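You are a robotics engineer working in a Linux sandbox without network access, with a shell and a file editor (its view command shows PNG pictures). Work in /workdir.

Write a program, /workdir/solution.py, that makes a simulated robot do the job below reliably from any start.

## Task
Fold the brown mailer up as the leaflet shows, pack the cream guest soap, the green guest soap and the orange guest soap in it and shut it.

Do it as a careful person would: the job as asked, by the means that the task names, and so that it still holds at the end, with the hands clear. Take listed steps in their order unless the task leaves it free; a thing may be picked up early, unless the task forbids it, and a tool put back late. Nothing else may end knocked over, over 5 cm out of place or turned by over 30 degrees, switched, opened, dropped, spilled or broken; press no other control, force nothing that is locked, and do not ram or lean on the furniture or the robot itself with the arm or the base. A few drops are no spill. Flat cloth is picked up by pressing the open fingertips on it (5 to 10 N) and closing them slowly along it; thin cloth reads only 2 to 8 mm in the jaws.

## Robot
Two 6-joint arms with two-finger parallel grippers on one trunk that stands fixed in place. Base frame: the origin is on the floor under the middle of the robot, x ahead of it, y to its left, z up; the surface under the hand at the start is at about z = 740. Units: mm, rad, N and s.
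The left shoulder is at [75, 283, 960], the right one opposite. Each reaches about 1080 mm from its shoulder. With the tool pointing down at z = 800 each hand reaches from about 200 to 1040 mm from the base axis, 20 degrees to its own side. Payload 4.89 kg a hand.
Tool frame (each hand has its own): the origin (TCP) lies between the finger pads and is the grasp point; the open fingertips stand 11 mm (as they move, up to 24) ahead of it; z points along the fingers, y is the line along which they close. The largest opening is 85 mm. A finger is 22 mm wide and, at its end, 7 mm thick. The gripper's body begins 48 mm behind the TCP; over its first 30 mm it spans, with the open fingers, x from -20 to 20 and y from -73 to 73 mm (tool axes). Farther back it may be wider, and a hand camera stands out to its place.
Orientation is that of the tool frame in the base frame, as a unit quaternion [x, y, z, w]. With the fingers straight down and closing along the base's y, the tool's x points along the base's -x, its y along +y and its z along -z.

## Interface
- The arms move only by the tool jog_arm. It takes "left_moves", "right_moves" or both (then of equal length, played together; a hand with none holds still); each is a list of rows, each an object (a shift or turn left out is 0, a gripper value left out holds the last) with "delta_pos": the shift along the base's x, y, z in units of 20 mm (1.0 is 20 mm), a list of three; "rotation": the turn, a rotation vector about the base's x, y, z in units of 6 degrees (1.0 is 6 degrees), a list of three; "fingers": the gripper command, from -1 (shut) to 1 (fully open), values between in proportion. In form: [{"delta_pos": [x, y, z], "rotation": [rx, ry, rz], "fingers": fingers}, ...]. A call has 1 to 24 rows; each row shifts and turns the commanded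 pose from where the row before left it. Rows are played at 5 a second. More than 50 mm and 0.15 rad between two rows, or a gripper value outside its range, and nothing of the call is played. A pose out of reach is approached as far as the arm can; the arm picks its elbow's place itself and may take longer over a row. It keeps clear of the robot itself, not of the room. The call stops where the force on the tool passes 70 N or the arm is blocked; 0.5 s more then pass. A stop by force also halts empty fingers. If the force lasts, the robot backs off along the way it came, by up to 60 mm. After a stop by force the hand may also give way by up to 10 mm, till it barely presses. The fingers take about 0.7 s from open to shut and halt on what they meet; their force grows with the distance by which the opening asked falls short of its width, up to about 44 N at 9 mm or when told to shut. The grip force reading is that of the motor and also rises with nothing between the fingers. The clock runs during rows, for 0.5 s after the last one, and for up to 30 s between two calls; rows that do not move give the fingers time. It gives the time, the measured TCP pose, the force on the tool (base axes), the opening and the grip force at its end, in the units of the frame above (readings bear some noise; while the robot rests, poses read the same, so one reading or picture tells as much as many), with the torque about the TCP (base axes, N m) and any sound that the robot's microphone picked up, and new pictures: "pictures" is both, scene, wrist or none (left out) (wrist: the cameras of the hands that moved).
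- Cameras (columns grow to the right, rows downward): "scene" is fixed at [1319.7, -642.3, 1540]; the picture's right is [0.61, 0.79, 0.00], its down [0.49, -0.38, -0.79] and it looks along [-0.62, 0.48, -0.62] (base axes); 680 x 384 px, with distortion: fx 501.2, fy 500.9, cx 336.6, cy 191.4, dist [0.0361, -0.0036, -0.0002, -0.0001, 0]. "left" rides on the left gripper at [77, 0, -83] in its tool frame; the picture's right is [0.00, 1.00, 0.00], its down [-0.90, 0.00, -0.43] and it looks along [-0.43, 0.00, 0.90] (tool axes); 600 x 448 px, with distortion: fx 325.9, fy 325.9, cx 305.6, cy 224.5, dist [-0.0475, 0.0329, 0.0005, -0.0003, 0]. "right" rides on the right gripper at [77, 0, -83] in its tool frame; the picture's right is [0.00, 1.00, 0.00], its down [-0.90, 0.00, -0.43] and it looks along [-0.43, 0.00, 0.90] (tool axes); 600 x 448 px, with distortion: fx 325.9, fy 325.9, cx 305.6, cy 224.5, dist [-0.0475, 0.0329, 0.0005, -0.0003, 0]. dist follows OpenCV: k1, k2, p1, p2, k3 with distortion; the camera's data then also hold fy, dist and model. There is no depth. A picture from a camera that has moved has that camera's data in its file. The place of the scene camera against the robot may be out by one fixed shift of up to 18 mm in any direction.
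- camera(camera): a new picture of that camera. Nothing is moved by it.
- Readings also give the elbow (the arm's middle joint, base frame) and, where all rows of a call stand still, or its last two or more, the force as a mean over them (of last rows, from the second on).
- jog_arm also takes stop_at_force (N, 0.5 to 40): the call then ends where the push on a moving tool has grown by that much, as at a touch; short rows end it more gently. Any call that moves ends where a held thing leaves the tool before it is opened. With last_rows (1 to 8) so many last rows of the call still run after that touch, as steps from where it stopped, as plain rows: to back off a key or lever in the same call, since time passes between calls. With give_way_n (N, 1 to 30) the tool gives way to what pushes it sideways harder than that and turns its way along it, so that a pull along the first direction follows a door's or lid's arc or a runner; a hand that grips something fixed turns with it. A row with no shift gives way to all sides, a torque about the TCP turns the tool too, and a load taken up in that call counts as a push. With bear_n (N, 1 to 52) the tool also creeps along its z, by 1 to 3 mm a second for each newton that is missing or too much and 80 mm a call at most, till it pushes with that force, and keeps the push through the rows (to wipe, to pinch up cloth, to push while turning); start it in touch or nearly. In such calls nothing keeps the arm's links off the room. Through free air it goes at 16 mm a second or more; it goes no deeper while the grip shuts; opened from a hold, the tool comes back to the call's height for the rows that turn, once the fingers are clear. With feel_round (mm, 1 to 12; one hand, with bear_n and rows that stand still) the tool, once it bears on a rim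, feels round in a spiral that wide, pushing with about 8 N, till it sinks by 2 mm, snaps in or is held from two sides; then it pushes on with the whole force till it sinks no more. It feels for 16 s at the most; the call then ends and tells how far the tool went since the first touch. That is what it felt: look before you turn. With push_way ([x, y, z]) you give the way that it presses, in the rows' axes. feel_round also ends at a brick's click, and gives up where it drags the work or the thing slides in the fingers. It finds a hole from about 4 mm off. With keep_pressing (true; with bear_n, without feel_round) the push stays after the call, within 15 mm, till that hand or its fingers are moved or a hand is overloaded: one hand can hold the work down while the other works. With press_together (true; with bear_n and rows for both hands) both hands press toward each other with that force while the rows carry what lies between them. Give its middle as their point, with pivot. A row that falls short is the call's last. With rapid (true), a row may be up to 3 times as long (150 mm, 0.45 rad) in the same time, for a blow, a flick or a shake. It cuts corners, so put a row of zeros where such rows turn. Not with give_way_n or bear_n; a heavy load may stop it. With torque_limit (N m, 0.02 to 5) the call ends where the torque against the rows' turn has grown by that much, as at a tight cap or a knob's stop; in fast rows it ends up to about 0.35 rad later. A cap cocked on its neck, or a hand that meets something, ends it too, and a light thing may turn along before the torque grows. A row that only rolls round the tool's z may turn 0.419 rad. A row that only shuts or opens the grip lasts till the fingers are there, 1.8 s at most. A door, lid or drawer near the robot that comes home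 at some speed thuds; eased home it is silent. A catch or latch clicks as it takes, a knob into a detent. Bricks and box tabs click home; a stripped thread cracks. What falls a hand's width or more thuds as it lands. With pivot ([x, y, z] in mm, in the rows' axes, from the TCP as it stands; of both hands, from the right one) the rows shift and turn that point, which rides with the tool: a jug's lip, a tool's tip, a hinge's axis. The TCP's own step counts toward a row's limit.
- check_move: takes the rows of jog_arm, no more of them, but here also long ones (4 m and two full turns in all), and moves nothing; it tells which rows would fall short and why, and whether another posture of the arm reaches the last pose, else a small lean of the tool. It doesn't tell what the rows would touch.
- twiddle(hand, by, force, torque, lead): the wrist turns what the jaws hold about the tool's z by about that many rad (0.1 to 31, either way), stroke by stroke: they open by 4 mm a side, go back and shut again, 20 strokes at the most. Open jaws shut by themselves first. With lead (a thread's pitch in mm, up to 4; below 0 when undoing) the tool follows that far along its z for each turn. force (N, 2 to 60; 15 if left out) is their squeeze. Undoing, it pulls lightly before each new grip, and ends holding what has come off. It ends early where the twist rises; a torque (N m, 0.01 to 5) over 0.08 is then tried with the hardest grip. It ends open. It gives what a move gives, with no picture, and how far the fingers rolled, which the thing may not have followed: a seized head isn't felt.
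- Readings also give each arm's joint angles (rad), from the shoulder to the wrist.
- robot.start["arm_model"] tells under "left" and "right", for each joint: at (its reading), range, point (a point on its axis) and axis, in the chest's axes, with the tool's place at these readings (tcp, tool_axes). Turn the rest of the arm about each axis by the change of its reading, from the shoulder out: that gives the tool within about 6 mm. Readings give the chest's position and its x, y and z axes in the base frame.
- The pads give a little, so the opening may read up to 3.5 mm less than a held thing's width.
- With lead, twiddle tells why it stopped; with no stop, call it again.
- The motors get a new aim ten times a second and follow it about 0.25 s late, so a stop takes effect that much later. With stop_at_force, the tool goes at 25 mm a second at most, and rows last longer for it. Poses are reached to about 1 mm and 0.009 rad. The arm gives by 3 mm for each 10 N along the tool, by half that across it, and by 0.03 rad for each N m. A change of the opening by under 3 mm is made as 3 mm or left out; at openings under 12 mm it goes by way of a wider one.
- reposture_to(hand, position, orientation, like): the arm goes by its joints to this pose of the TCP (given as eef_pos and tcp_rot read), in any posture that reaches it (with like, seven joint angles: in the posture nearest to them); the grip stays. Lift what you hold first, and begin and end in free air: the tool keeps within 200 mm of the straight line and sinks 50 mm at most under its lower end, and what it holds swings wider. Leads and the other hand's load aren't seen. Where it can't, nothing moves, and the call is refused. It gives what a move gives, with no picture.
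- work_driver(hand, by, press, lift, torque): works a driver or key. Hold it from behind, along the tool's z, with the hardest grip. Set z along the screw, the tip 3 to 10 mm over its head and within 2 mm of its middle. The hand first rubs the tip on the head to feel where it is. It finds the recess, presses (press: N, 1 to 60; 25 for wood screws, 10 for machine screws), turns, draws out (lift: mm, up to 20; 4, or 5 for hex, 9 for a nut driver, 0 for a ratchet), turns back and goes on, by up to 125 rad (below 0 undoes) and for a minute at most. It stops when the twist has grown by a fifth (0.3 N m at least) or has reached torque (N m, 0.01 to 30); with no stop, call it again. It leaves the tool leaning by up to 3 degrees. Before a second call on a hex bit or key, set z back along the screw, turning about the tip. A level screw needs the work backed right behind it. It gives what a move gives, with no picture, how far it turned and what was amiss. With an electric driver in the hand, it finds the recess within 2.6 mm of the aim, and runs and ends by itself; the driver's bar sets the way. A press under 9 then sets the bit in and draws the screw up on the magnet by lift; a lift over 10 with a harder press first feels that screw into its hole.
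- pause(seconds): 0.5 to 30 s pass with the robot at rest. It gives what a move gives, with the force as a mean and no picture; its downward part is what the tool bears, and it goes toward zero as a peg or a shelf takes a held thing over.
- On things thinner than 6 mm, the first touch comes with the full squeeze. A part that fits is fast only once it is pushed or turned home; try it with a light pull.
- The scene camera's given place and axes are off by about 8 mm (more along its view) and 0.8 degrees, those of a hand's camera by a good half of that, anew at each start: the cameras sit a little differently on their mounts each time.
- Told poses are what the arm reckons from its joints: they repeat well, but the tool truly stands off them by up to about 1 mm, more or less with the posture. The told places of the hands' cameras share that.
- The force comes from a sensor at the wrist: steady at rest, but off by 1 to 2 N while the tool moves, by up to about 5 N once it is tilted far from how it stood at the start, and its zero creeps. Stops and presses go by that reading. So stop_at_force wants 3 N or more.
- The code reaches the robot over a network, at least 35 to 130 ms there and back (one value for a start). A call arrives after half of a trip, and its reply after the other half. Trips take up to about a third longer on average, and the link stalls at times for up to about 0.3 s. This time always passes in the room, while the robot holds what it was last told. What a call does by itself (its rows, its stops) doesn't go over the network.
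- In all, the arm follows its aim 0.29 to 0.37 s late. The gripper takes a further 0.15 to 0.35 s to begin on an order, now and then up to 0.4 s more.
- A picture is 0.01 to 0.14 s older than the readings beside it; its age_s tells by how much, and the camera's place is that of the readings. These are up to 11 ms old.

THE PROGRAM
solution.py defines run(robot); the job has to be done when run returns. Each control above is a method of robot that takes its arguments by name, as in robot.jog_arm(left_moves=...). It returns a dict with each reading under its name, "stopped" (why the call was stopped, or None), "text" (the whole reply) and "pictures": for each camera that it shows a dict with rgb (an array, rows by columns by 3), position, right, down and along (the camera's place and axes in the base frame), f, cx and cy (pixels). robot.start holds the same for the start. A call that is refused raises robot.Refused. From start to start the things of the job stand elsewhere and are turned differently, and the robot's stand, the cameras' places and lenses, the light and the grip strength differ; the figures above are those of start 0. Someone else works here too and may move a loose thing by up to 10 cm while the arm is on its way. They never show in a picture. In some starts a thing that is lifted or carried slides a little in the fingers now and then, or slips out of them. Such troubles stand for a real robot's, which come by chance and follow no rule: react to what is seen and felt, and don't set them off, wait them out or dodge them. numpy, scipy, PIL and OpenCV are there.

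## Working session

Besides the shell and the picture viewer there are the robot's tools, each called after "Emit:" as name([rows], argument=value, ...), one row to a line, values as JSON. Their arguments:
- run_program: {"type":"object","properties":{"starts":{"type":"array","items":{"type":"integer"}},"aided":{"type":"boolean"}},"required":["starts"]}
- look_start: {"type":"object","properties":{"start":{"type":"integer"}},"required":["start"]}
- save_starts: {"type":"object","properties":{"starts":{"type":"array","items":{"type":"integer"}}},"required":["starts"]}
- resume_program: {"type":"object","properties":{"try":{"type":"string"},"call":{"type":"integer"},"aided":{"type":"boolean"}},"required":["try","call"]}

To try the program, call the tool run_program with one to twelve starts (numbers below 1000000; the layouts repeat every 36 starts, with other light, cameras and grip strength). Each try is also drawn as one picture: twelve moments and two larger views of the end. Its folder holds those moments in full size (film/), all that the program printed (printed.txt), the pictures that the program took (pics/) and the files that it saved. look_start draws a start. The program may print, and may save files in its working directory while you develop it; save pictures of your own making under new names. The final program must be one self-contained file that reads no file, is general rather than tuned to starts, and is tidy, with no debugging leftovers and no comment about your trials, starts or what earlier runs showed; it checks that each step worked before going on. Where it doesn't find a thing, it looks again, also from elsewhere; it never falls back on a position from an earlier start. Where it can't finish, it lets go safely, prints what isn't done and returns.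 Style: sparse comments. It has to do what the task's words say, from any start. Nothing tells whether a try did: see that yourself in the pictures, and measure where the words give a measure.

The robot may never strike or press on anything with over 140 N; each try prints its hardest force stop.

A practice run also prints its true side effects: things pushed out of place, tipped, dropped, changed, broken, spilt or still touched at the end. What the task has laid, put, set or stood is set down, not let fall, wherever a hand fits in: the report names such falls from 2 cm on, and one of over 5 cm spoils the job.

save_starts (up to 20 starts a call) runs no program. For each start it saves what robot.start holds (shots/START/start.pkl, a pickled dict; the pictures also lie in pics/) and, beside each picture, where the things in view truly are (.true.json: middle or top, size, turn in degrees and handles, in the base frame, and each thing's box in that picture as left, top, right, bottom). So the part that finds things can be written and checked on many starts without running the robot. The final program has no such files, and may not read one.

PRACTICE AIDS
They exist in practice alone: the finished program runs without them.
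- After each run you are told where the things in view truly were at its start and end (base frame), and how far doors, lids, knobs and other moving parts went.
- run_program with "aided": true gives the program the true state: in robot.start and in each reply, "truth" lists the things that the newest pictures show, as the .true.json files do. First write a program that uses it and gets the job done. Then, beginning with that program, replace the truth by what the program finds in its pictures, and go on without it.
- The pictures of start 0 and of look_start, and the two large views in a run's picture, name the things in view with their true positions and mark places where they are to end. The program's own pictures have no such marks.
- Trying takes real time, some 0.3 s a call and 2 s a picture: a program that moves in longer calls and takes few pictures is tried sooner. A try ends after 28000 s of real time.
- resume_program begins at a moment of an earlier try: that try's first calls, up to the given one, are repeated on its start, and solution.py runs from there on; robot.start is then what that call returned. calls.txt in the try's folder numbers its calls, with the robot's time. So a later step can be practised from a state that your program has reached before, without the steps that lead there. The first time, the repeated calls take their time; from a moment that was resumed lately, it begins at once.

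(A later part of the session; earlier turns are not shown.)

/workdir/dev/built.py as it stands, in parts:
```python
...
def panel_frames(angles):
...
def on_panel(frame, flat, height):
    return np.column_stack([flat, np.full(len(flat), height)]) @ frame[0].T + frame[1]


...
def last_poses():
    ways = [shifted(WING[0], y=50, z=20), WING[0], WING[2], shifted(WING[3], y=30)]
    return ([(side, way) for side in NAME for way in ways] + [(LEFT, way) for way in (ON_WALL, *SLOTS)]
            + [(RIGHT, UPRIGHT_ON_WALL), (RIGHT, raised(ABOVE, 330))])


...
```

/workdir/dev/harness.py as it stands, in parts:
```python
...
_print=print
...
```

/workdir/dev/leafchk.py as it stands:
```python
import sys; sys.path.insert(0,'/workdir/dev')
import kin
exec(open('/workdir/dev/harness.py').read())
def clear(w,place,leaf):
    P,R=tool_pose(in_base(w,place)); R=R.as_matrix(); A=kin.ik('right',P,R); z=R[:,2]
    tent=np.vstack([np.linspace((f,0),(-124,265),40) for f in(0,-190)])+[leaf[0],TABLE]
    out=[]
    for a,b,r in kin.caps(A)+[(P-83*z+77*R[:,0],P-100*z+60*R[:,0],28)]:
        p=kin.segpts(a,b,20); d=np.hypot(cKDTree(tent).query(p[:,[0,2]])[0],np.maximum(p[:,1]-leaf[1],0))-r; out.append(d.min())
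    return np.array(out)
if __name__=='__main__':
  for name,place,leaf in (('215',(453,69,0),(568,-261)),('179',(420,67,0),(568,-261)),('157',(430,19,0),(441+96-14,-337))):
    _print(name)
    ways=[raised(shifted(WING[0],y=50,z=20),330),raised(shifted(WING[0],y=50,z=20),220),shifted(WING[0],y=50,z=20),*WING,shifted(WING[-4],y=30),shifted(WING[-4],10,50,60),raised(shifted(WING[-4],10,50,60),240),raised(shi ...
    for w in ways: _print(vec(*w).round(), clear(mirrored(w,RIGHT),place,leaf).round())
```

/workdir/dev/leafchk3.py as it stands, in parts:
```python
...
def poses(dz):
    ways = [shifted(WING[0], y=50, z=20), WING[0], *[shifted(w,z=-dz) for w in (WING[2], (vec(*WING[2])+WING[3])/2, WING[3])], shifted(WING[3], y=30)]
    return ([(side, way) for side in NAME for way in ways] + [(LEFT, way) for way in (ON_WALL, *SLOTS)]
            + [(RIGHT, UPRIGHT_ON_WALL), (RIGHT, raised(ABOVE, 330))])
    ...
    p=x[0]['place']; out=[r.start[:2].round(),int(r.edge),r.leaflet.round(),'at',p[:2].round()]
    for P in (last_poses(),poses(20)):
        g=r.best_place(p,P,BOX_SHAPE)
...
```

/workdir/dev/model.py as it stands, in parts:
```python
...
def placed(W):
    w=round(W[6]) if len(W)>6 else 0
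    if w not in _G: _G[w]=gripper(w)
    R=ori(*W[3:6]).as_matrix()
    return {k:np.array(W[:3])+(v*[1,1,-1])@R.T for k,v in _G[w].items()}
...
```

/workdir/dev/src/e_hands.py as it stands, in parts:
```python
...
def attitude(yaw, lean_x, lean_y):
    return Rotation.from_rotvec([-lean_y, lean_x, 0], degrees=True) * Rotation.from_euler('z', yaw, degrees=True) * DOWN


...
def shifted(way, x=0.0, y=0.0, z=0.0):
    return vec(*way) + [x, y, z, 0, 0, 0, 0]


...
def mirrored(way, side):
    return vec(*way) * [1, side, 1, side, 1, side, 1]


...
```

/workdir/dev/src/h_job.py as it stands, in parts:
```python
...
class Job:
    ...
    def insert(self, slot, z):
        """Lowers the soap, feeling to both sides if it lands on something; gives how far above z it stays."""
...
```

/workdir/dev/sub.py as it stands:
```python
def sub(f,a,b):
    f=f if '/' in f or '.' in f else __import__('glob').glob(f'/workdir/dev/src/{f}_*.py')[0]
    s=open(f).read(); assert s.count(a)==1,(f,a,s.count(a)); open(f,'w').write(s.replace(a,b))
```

```bash
cd /workdir; cat dev/model.py | head -60; cat > dev/wingopt.py <<'E'
exec(open('/workdir/dev/leafchk.py').read().split("if __name__")[0])
import model as M
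def surf(nm,ang):
    F=panel_frames(ang); g=np.array(PANELS[nm][3],float); c=g.mean(0); q=np.vstack([c+(rim(g,3)[0]-c)*f for f in np.linspace(.1,1,12)])
    return on_panel(F[nm],q,1.5)
base=dict(back=90,lid=0,flap=28)
def ev(W):
    for a,b in zip(W,W[1:]):
        for w in (vec(*a),(vec(*a)+b)/2):
            parts=M.placed(w); P=np.vstack(list(parts.values())); tipd=(w[:3]-P)@attitude(*w[3:6]).apply([0,0,1]); tips=P[tipd<12]; body=P[tipd>30]
            ang=0
            for ang in range(170,-1,-2):
                if cKDTree(surf('left wing',{**base,'left wing':ang})).query(tips)[0].min()<2.5: break
            A={**base,'left wing':ang}
            _print(w.round(),'wing',ang,*[f'{nm}:{cKDTree(surf(nm,A)).query(body)[0].min():.0f}' for nm in('left wing','lid','flap')],
              'leaf',[int(clear(mirrored(w,RIGHT),p,l).min()) for p,l in (((453,69,0),(568,-261)),((420,67,0),(568,-261)),((430,19,0),(523,-337)),((404,44,0),(518,-275)),((433,56,0),(553,-274)))])
ev(WING); _print()
W2=[(-80, 111, 92, -130, 0, 32, 0), (-57, 120, 92, -135, 6, 28, 0), (-40, 116, 92, -145, 16, 21, 0),
        (-28, 105, 92, -150, 22, 17, 0), (-22, 89, 92, -150, 24, 15, 0), (-25, 75, 92, -150, 25, 14, 0),
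        (-33, 63, 92, -150, 26, 14, 0)]
ev(W2)
E
dev/py dev/wingopt.py
```

```text
import numpy as np
from scipy.spatial.transform import Rotation as Rot
from PIL import Image, ImageDraw
def T(p=(0,0,0),axis=None,deg=0):
    M=np.eye(4); p=np.array(p,float)
    if axis is not None:
        R=Rot.from_rotvec(np.array(axis,float)*np.radians(deg)).as_matrix(); M[:3,:3]=R; M[:3,3]=p-R@p
    return M
def mir(pts): return [(x,-y) for x,y in pts]
def sym(pts): return pts+mir(pts)[::-1]
def symx(pts): return pts+[(-x,y) for x,y in pts][::-1]
ear=[(59.5,95),(108,95),(106,120),(92,146.5),(59.5,146.5)]
wing=[(-113,87),(-116,95),(-122,105),(-133,116),(-146,124),(-160,131),(-198,131),(-212,87)]
PAN={'base':(None,None,None,sym([(-56.5,98),(56.5,98)])),
 'front':('base',(56.5,0),(0,-1,0),sym([(56.5,95),(108,95)])),
 'back':('base',(-56.5,0),(0,1,0),sym([(-109.5,95),(-56.5,95)])),
 'lid':('back',(-109.5,0),(0,1,0),sym([(-218.5,87),(-109.5,87)])),
 'flap':('lid',(-218.5,0),(0,1,0),sym([(-265,64),(-260,76),(-247,82),(-218.5,82)]))}
for s,n in ((1,'L'),(-1,'R')):
    f=(lambda p:p) if s>0 else mir
    PAN['fe'+n]=('front',(0,95*s),(s,0,0),f(ear))
    PAN['be'+n]=('back',(0,95*s),(s,0,0),f([(-x,y) for x,y in ear]))
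    PAN['wing'+n]=('lid',(0,87*s),(s,0,0),f(wing))
    PAN['out'+n]=('base',(0,98*s),(s,0,0),f(symx([(58,98),(58,151)])))
    PAN['top'+n]=('out'+n,(0,151*s),(s,0,0),f(symx([(55,151),(55,158)])))
    PAN['in'+n]=('top'+n,(0,158*s),(s,0,0),f(symx([(52,158),(50,208),(39,211)])))
def frames(ang):
    F={}
    for k,(par,piv,ax,poly) in PAN.items():
        F[k]=np.eye(4) if par is None else F[par]@T((*piv,1.5),ax,ang.get(k,0))
    return F
def sd_panel(name,F,P):
    Q=(P-F[name][:3,3])@F[name][:3,:3]
    poly=np.array(PAN[name][3],float); a=poly; b=np.roll(poly,-1,0); e=b-a
    w=Q[:,None,:2]-a; t=np.clip((w*e).sum(-1)/(e*e).sum(-1),0,1)
    d=np.linalg.norm(w-t[...,None]*e,axis=-1).min(1)
    cr=e[:,0]*w[...,1]-e[:,1]*w[...,0]; ins=(cr>=0).all(1)|(cr<=0).all(1)
    d=np.where(ins,-d,d); dz=np.abs(Q[:,2]-1.5)-1.5
    return np.hypot(np.maximum(d,0),np.maximum(dz,0))+np.minimum(np.maximum(d,dz),0)
def tiplen(w): return 11+np.sqrt(57.5**2-(w/2-5.7)**2)-44.2
def prism(poly,hx,step=2.5):
    """outline in (y,s), extruded +-hx"""
    pts=[]
    for a,b in zip(poly,poly[1:]+poly[:1]):
        n=max(2,int(np.hypot(b[0]-a[0],b[1]-a[1])/step)+1)
        for t in np.linspace(0,1,n):
            for x in np.linspace(-hx,hx,max(2,int(2*hx/step/1.5)+1)): pts.append((x,a[0]+t*(b[0]-a[0]),a[1]+t*(b[1]-a[1])))
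    return np.array(pts)
def gripper(w):
    """parts as points (x,y,s) with s from the tips backward"""
    h=w/2; L=tiplen(w); o=L+138.4   # s of the base origin
    f=(85.4-w)/85.4; a=np.radians(46*f-7.2); dy,dz=30.6+31.75*np.cos(a),54.9+31.75*np.sin(a)
    parts={}
    for sg,n in ((1,'+'),(-1,'-')):
        m=np.array([1,sg,1])
        parts['pad'+n]=prism([(h,0),(h+3.6,0),(h+7.5,2.7),(h+7.5,37),(h,37)],11,1.5)*m
        parts['back'+n]=prism([(h+7.5,8),(h+12,13),(h+14,36),(h+30,47),(h+28,57),(h+3,49)],11)*m
        parts['link'+n]=prism([(h+3,42),(h+12,42),(18,o-61),(8,o-61)],19.5,4)*m
        parts['coup'+n]=prism([(h+31,49),(dy+7,o-dz-3),(dy+5,o-dz+6),(30,o-48),(h+20,53)],13,4)*m
    th=np.linspace(0,2*np.pi,28,endpoint=False)
[ -80.  111.   92. -130.    0.   32.    0.] wing 0 left wing:1 lid:25 flap:30 leaf [73, 85, 82, 65, 76]
[ -68.  116.   92. -132.    0.   32.    0.] wing 8 left wing:1 lid:29 flap:35 leaf [64, 80, 74, 55, 66]
[ -57.  120.   92. -135.    0.   32.    0.] wing 22 left wing:1 lid:35 flap:41 leaf [54, 73, 67, 46, 57]
[ -48.  118.   92. -140.    4.   31.    0.] wing 36 left wing:1 lid:34 flap:41 leaf [49, 62, 50, 41, 52]
[ -40.  116.   92. -145.    8.   30.    0.] wing 46 left wing:1 lid:35 flap:44 leaf [34, 56, 35, 38, 40]
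[ -34.  110.   92. -148.   12.   28.    0.] wing 58 left wing:1 lid:33 flap:44 leaf [27, 43, 29, 29, 31]
[ -28.  105.   92. -150.   15.   25.    0.] wing 74 left wing:1 lid:35 flap:44 leaf [28, 35, 33, 30, 30]
[ -25.   97.   92. -150.   18.   22.    0.] wing 94 left wing:6 lid:34 flap:42 leaf [34, 34, 41, 35, 35]
[ -22.   89.   92. -150.   20.   20.    0.] wing 108 left wing:10 lid:33 flap:38 leaf [43, 38, 54, 42, 42]
[ -24.   82.   92. -150.   22.   18.    0.] wing 120 left wing:10 lid:29 flap:33 leaf [52, 42, 65, 51, 50]
[ -25.   75.   92. -150.   24.   16.    0.] wing 132 left wing:12 lid:27 flap:29 leaf [62, 49, 78, 60, 60]
[ -29.   69.   92. -150.   25.   15.    0.] wing 144 left wing:14 lid:24 flap:24 leaf [67, 53, 84, 65, 64]

[ -80.  111.   92. -130.    0.   32.    0.] wing 0 left wing:1 lid:25 flap:30 leaf [73, 85, 82, 65, 76]
[ -68.  116.   92. -132.    3.   30.    0.] wing 8 left wing:1 lid:27 flap:33 leaf [65, 81, 67, 56, 67]
[ -57.  120.   92. -135.    6.   28.    0.] wing 24 left wing:1 lid:32 flap:40 leaf [51, 72, 52, 52, 58]
[ -48.  118.   92. -140.   11.   24.    0.] wing 36 left wing:1 lid:30 flap:42 leaf [38, 56, 39, 40, 43]
[ -40.  116.   92. -145.   16.   21.    0.] wing 50 left wing:1 lid:32 flap:43 leaf [37, 45, 41, 39, 39]
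[ -34.  110.   92. -148.   19.   19.    0.] wing 62 left wing:1 lid:33 flap:43 leaf [42, 42, 48, 42, 42]
[ -28.  105.   92. -150.   22.   17.    0.] wing 78 left wing:1 lid:36 flap:43 leaf [50, 45, 60, 49, 48]
[ -25.   97.   92. -150.   23.   16.    0.] wing 96 left wing:6 lid:35 flap:40 leaf [56, 47, 68, 54, 54]
[ -22.   89.   92. -150.   24.   15.    0.] wing 108 left wing:7 lid:34 flap:38 leaf [63, 51, 77, 61, 61]
[ -24.   82.   92. -150.   24.   14.    0.] wing 122 left wing:10 lid:30 flap:34 leaf [67, 53, 82, 65, 64]
[ -25.   75.   92. -150.   25.   14.    0.] wing 132 left wing:11 lid:28 flap:30 leaf [70, 55, 87, 68, 67]
[ -29.   69.   92. -150.   26.   14.    0.] wing 144 left wing:14 lid:25 flap:24 leaf [71, 56, 89, 69, 68]
```

```bash
cd /workdir; python3 - <<'E'
import sys; sys.path.insert(0,'dev')
from sub import sub
sub('f','''WING = [(-80, 111, 92, -130, 0, 32, 0), (-57, 120, 92, -135, 0, 32, 0), (-40, 116, 92, -145, 8, 30, 0),
        (-28, 105, 92, -150, 15, 25, 0), (-22, 89, 92, -150, 20, 20, 0), (-25, 75, 92, -150, 24, 16, 0),''',
'''WING = [(-80, 111, 92, -130, 0, 32, 0), (-57, 120, 92, -135, 8, 27, 0), (-40, 116, 92, -145, 18, 20, 0),
        (-28, 105, 92, -150, 22, 17, 0), (-22, 89, 92, -150, 24, 15, 0), (-25, 75, 92, -150, 25, 14, 0),''')
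E
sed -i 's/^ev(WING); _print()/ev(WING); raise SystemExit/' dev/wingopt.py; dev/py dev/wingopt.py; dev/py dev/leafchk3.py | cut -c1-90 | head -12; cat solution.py
```

```text
[ -80.  111.   92. -130.    0.   32.    0.] wing 0 left wing:1 lid:25 flap:30 leaf [73, 85, 82, 65, 76]
[ -68.  116.   92. -132.    4.   30.    0.] wing 8 left wing:1 lid:26 flap:33 leaf [62, 80, 64, 56, 67]
[ -57.  120.   92. -135.    8.   27.    0.] wing 24 left wing:1 lid:32 flap:41 leaf [47, 70, 48, 50, 53]
[ -48.  118.   92. -140.   13.   24.    0.] wing 38 left wing:1 lid:30 flap:42 leaf [37, 52, 39, 39, 41]
[ -40.  116.   92. -145.   18.   20.    0.] wing 50 left wing:1 lid:32 flap:43 leaf [40, 44, 44, 41, 41]
[ -34.  110.   92. -148.   20.   18.    0.] wing 64 left wing:1 lid:33 flap:43 leaf [43, 43, 50, 44, 43]
[ -28.  105.   92. -150.   22.   17.    0.] wing 78 left wing:1 lid:36 flap:43 leaf [50, 45, 60, 49, 48]
[ -25.   97.   92. -150.   23.   16.    0.] wing 96 left wing:6 lid:35 flap:40 leaf [56, 47, 68, 54, 54]
[ -22.   89.   92. -150.   24.   15.    0.] wing 108 left wing:7 lid:34 flap:38 leaf [63, 51, 77, 61, 61]
[ -24.   82.   92. -150.   24.   14.    0.] wing 122 left wing:10 lid:30 flap:34 leaf [67, 53, 82, 65, 64]
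[ -25.   75.   92. -150.   25.   14.    0.] wing 132 left wing:11 lid:28 flap:30 leaf [70, 55, 87, 68, 67]
[ -29.   69.   92. -150.   26.   14.    0.] wing 144 left wing:14 lid:25 flap:24 leaf [71, 56, 89, 69, 68]
[789. -63.] 363 [ 595. -283.] at [422.  24.] | [422.  24.] same 41 clr 51 | [422.  24.] sa
[ 788. -208.] 363 [ 633. -425.] at [420.   5.] | [420.   5.] same 44 clr 100 | [420.   5.]
[788. -58.] 363 [ 567. -257.] at [524.  10.] | [483.  80.] move 35 clr 26 | [483. 128.] mo
[740. -64.] 314 [ 564. -281.] at [476.  22.] | [475.  56.] move 38 clr 33 | [405.   8.] mo
[ 740. -111.] 314 [ 525. -331.] at [434.  20.] | [434.  20.] same 40 clr 38 | [434.  20.] 
[739. -59.] 314 [ 521. -276.] at [435.  22.] | [434.  56.] move 33 clr 31 | [434. 116.] mo
[ 887. -209.] 462 [ 699. -438.] at [520.  -5.] | [520.  -5.] same 80 clr 95 | [520.  -5.] 
[ 738. -109.] 309 [ 517. -326.] at [430.   9.] | [430.   9.] same 26 clr 39 | [430.   9.] 
[ 789. -211.] 363 [ 634. -434.] at [426.   9.] | [426.   9.] same 55 clr 107 | [426.   9.]
[738. -60.] 312 [ 553. -274.] at [471.  22.] | [473.  68.] move 37 clr 27 | [473. 104.] mo
[739. -58.] 314 [ 518. -275.] at [435.  22.] | [434.  56.] move 30 clr 29 | [434. 104.] mo
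[ 839. -209.] 413 [ 687. -426.] at [534.  -4.] | [534.  -4.] same 53 clr 78 | [534.  -4.] 
exec(open('/workdir/dev/harness.py').read())
def run(robot): Dev(robot).flow()
```

```bash
cd /workdir; python3 - <<'E'
import re
s=open('dev/leafchk3.py').read()
s=s.replace("WING[0], *[shifted(w,z=-dz) for w in (WING[2], (vec(*WING[2])+WING[3])/2, WING[3])], shifted(WING[3], y=30)]","WING[0], shifted(WING[1],z=-dz), shifted(WING[2],z=-dz), shifted(WING[3], y=30)]")
s=s.replace("for P in (last_poses(),poses(20))","for P in (poses(12),poses(20))")
open('dev/leafchk3.py','w').write(s)
E
dev/py dev/leafchk3.py
```

```text
[789. -63.] 363 [ 595. -283.] at [422.  24.] | [422.  24.] same 41 clr 51 | [422.  24.] same 41 clr 51
[ 788. -208.] 363 [ 633. -425.] at [420.   5.] | [420.   5.] same 44 clr 100 | [420.   5.] same 44 clr 100
[788. -58.] 363 [ 567. -257.] at [524.  10.] | [421.  68.] move 35 clr 42 | [421.  56.] move 28 clr 44
[740. -64.] 314 [ 564. -281.] at [476.  22.] | [435.  44.] move 34 clr 43 | [405.  20.] move 31 clr 49
[ 740. -111.] 314 [ 525. -331.] at [434.  20.] | [434.  20.] same 40 clr 38 | [434.  20.] same 40 clr 38
[739. -59.] 314 [ 521. -276.] at [435.  22.] | [404.  44.] move 31 clr 40 | [404.  32.] move 24 clr 42
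[ 887. -209.] 462 [ 699. -438.] at [520.  -5.] | [520.  -5.] same 80 clr 95 | [520.  -5.] same 80 clr 95
[ 738. -109.] 309 [ 517. -326.] at [430.   9.] | [430.   9.] same 26 clr 39 | [430.   9.] same 26 clr 39
[ 789. -211.] 363 [ 634. -434.] at [426.   9.] | [426.   9.] same 55 clr 107 | [426.   9.] same 55 clr 107
[738. -60.] 312 [ 553. -274.] at [471.  22.] | [433.  44.] move 29 clr 42 | [403.  44.] move 32 clr 45
[739. -58.] 314 [ 518. -275.] at [435.  22.] | [404.  44.] move 31 clr 39 | [404.  32.] move 23 clr 42
[ 839. -209.] 413 [ 687. -426.] at [534.  -4.] | [534.  -4.] same 53 clr 78 | [534.  -4.] same 53 clr 78
[ 889. -111.] 463 [ 707. -331.] at [522.   7.] | [522.   7.] same 67 clr 58 | [522.   7.] same 67 clr 58
[ 789. -261.] 364 [ 616. -487.] at [526.  -3.] | [526.  -3.] same 87 clr 90 | [526.  -3.] same 87 clr 90
[ 839. -110.] 414 [ 633. -336.] at [471.   5.] | [471.   5.] same 56 clr 53 | [471.   5.] same 56 clr 53
[ 839. -258.] 414 [ 651. -484.] at [532. -10.] | [532. -10.] same 75 clr 96 | [532. -10.] same 75 clr 96
[ 739. -109.] 314 [ 569. -338.] at [371. -81.] | [404. -64.] move 31 clr 31 | [404. -64.] move 31 clr 31
[ 738. -111.] 312 [ 583. -328.] at [367. -76.] | [403. -52.] move 32 clr 35 | [403. -52.] move 32 clr 35
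[ 838. -110.] 413 [ 629. -324.] at [473.  10.] | [473.  10.] same 54 clr 52 | [473.  10.] same 54 clr 52
[ 742. -215.] 313 [ 587. -426.] at [402. -38.] | [402. -38.] same 44 clr 77 | [402. -38.] same 44 clr 77
[ 788. -106.] 363 [ 624. -341.] at [452.  23.] | [452.  23.] same 56 clr 55 | [452.  23.] same 56 clr 55
[ 789. -160.] 363 [ 565. -383.] at [452.  18.] | [452.  18.] same 52 clr 47 | [452.  18.] same 52 clr 47
[ 790. -109.] 365 [ 578. -320.] at [458.  23.] | [458.  23.] same 45 clr 46 | [458.  23.] same 45 clr 46
[ 839. -260.] 414 [ 627. -480.] at [573.   7.] | [573.   7.] same 50 clr 73 | [573.   7.] same 50 clr 73
[ 890. -269.] 462 [ 717. -483.] at [583.  -2.] | [583.  -2.] same 48 clr 108 | [583.  -2.] same 48 clr 108
[ 837. -110.] 412 [ 685. -330.] at [470.  11.] | [470.  11.] same 79 clr 67 | [470.  11.] same 79 clr 67
[ 890. -159.] 464 [ 738. -394.] at [583.  -5.] | [583.  -5.] same 49 clr 66 | [583.  -5.] same 49 clr 66
[787. -58.] 362 [ 590. -275.] at [420.  31.] | [420.  31.] same 37 clr 50 | [420.  31.] same 37 clr 50
```

```bash
cd /workdir; python3 - <<'E'
import sys; sys.path.insert(0,'dev')
from sub import sub
sub('g','''    ways = [shifted(WING[0], y=50, z=20), WING[0], WING[2], shifted(WING[3], y=30)]
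''','''    ways = [shifted(WING[0], y=50, z=20), WING[0], *[shifted(way, z=-12) for way in WING[1:5]], shifted(WING[3], y=30)]
''')
s=open('dev/leafchk3.py').read()
s=s.replace("for P in (poses(12),poses(20))","for P in (last_poses(),)")
open('dev/leafchk3.py','w').write(s)
E
dev/py dev/leafchk3.py | awk '$NF<50'
```

```text
[788. -58.] 363 [ 567. -257.] at [524.  10.] | [421.  68.] move 31 clr 42
[740. -64.] 314 [ 564. -281.] at [476.  22.] | [435.  44.] move 32 clr 43
[ 740. -111.] 314 [ 525. -331.] at [434.  20.] | [434.  20.] same 32 clr 38
[739. -59.] 314 [ 521. -276.] at [435.  22.] | [404.  44.] move 29 clr 40
[ 738. -109.] 309 [ 517. -326.] at [430.   9.] | [430.   9.] same 26 clr 39
[738. -60.] 312 [ 553. -274.] at [471.  22.] | [433.  44.] move 29 clr 42
[739. -58.] 314 [ 518. -275.] at [435.  22.] | [404.  44.] move 29 clr 39
[ 739. -109.] 314 [ 569. -338.] at [371. -81.] | [404. -64.] move 31 clr 31
[ 738. -111.] 312 [ 583. -328.] at [367. -76.] | [403. -52.] move 32 clr 35
[ 789. -160.] 363 [ 565. -383.] at [452.  18.] | [452.  18.] same 41 clr 47
[ 790. -109.] 365 [ 578. -320.] at [458.  23.] | [458.  23.] same 34 clr 46
```

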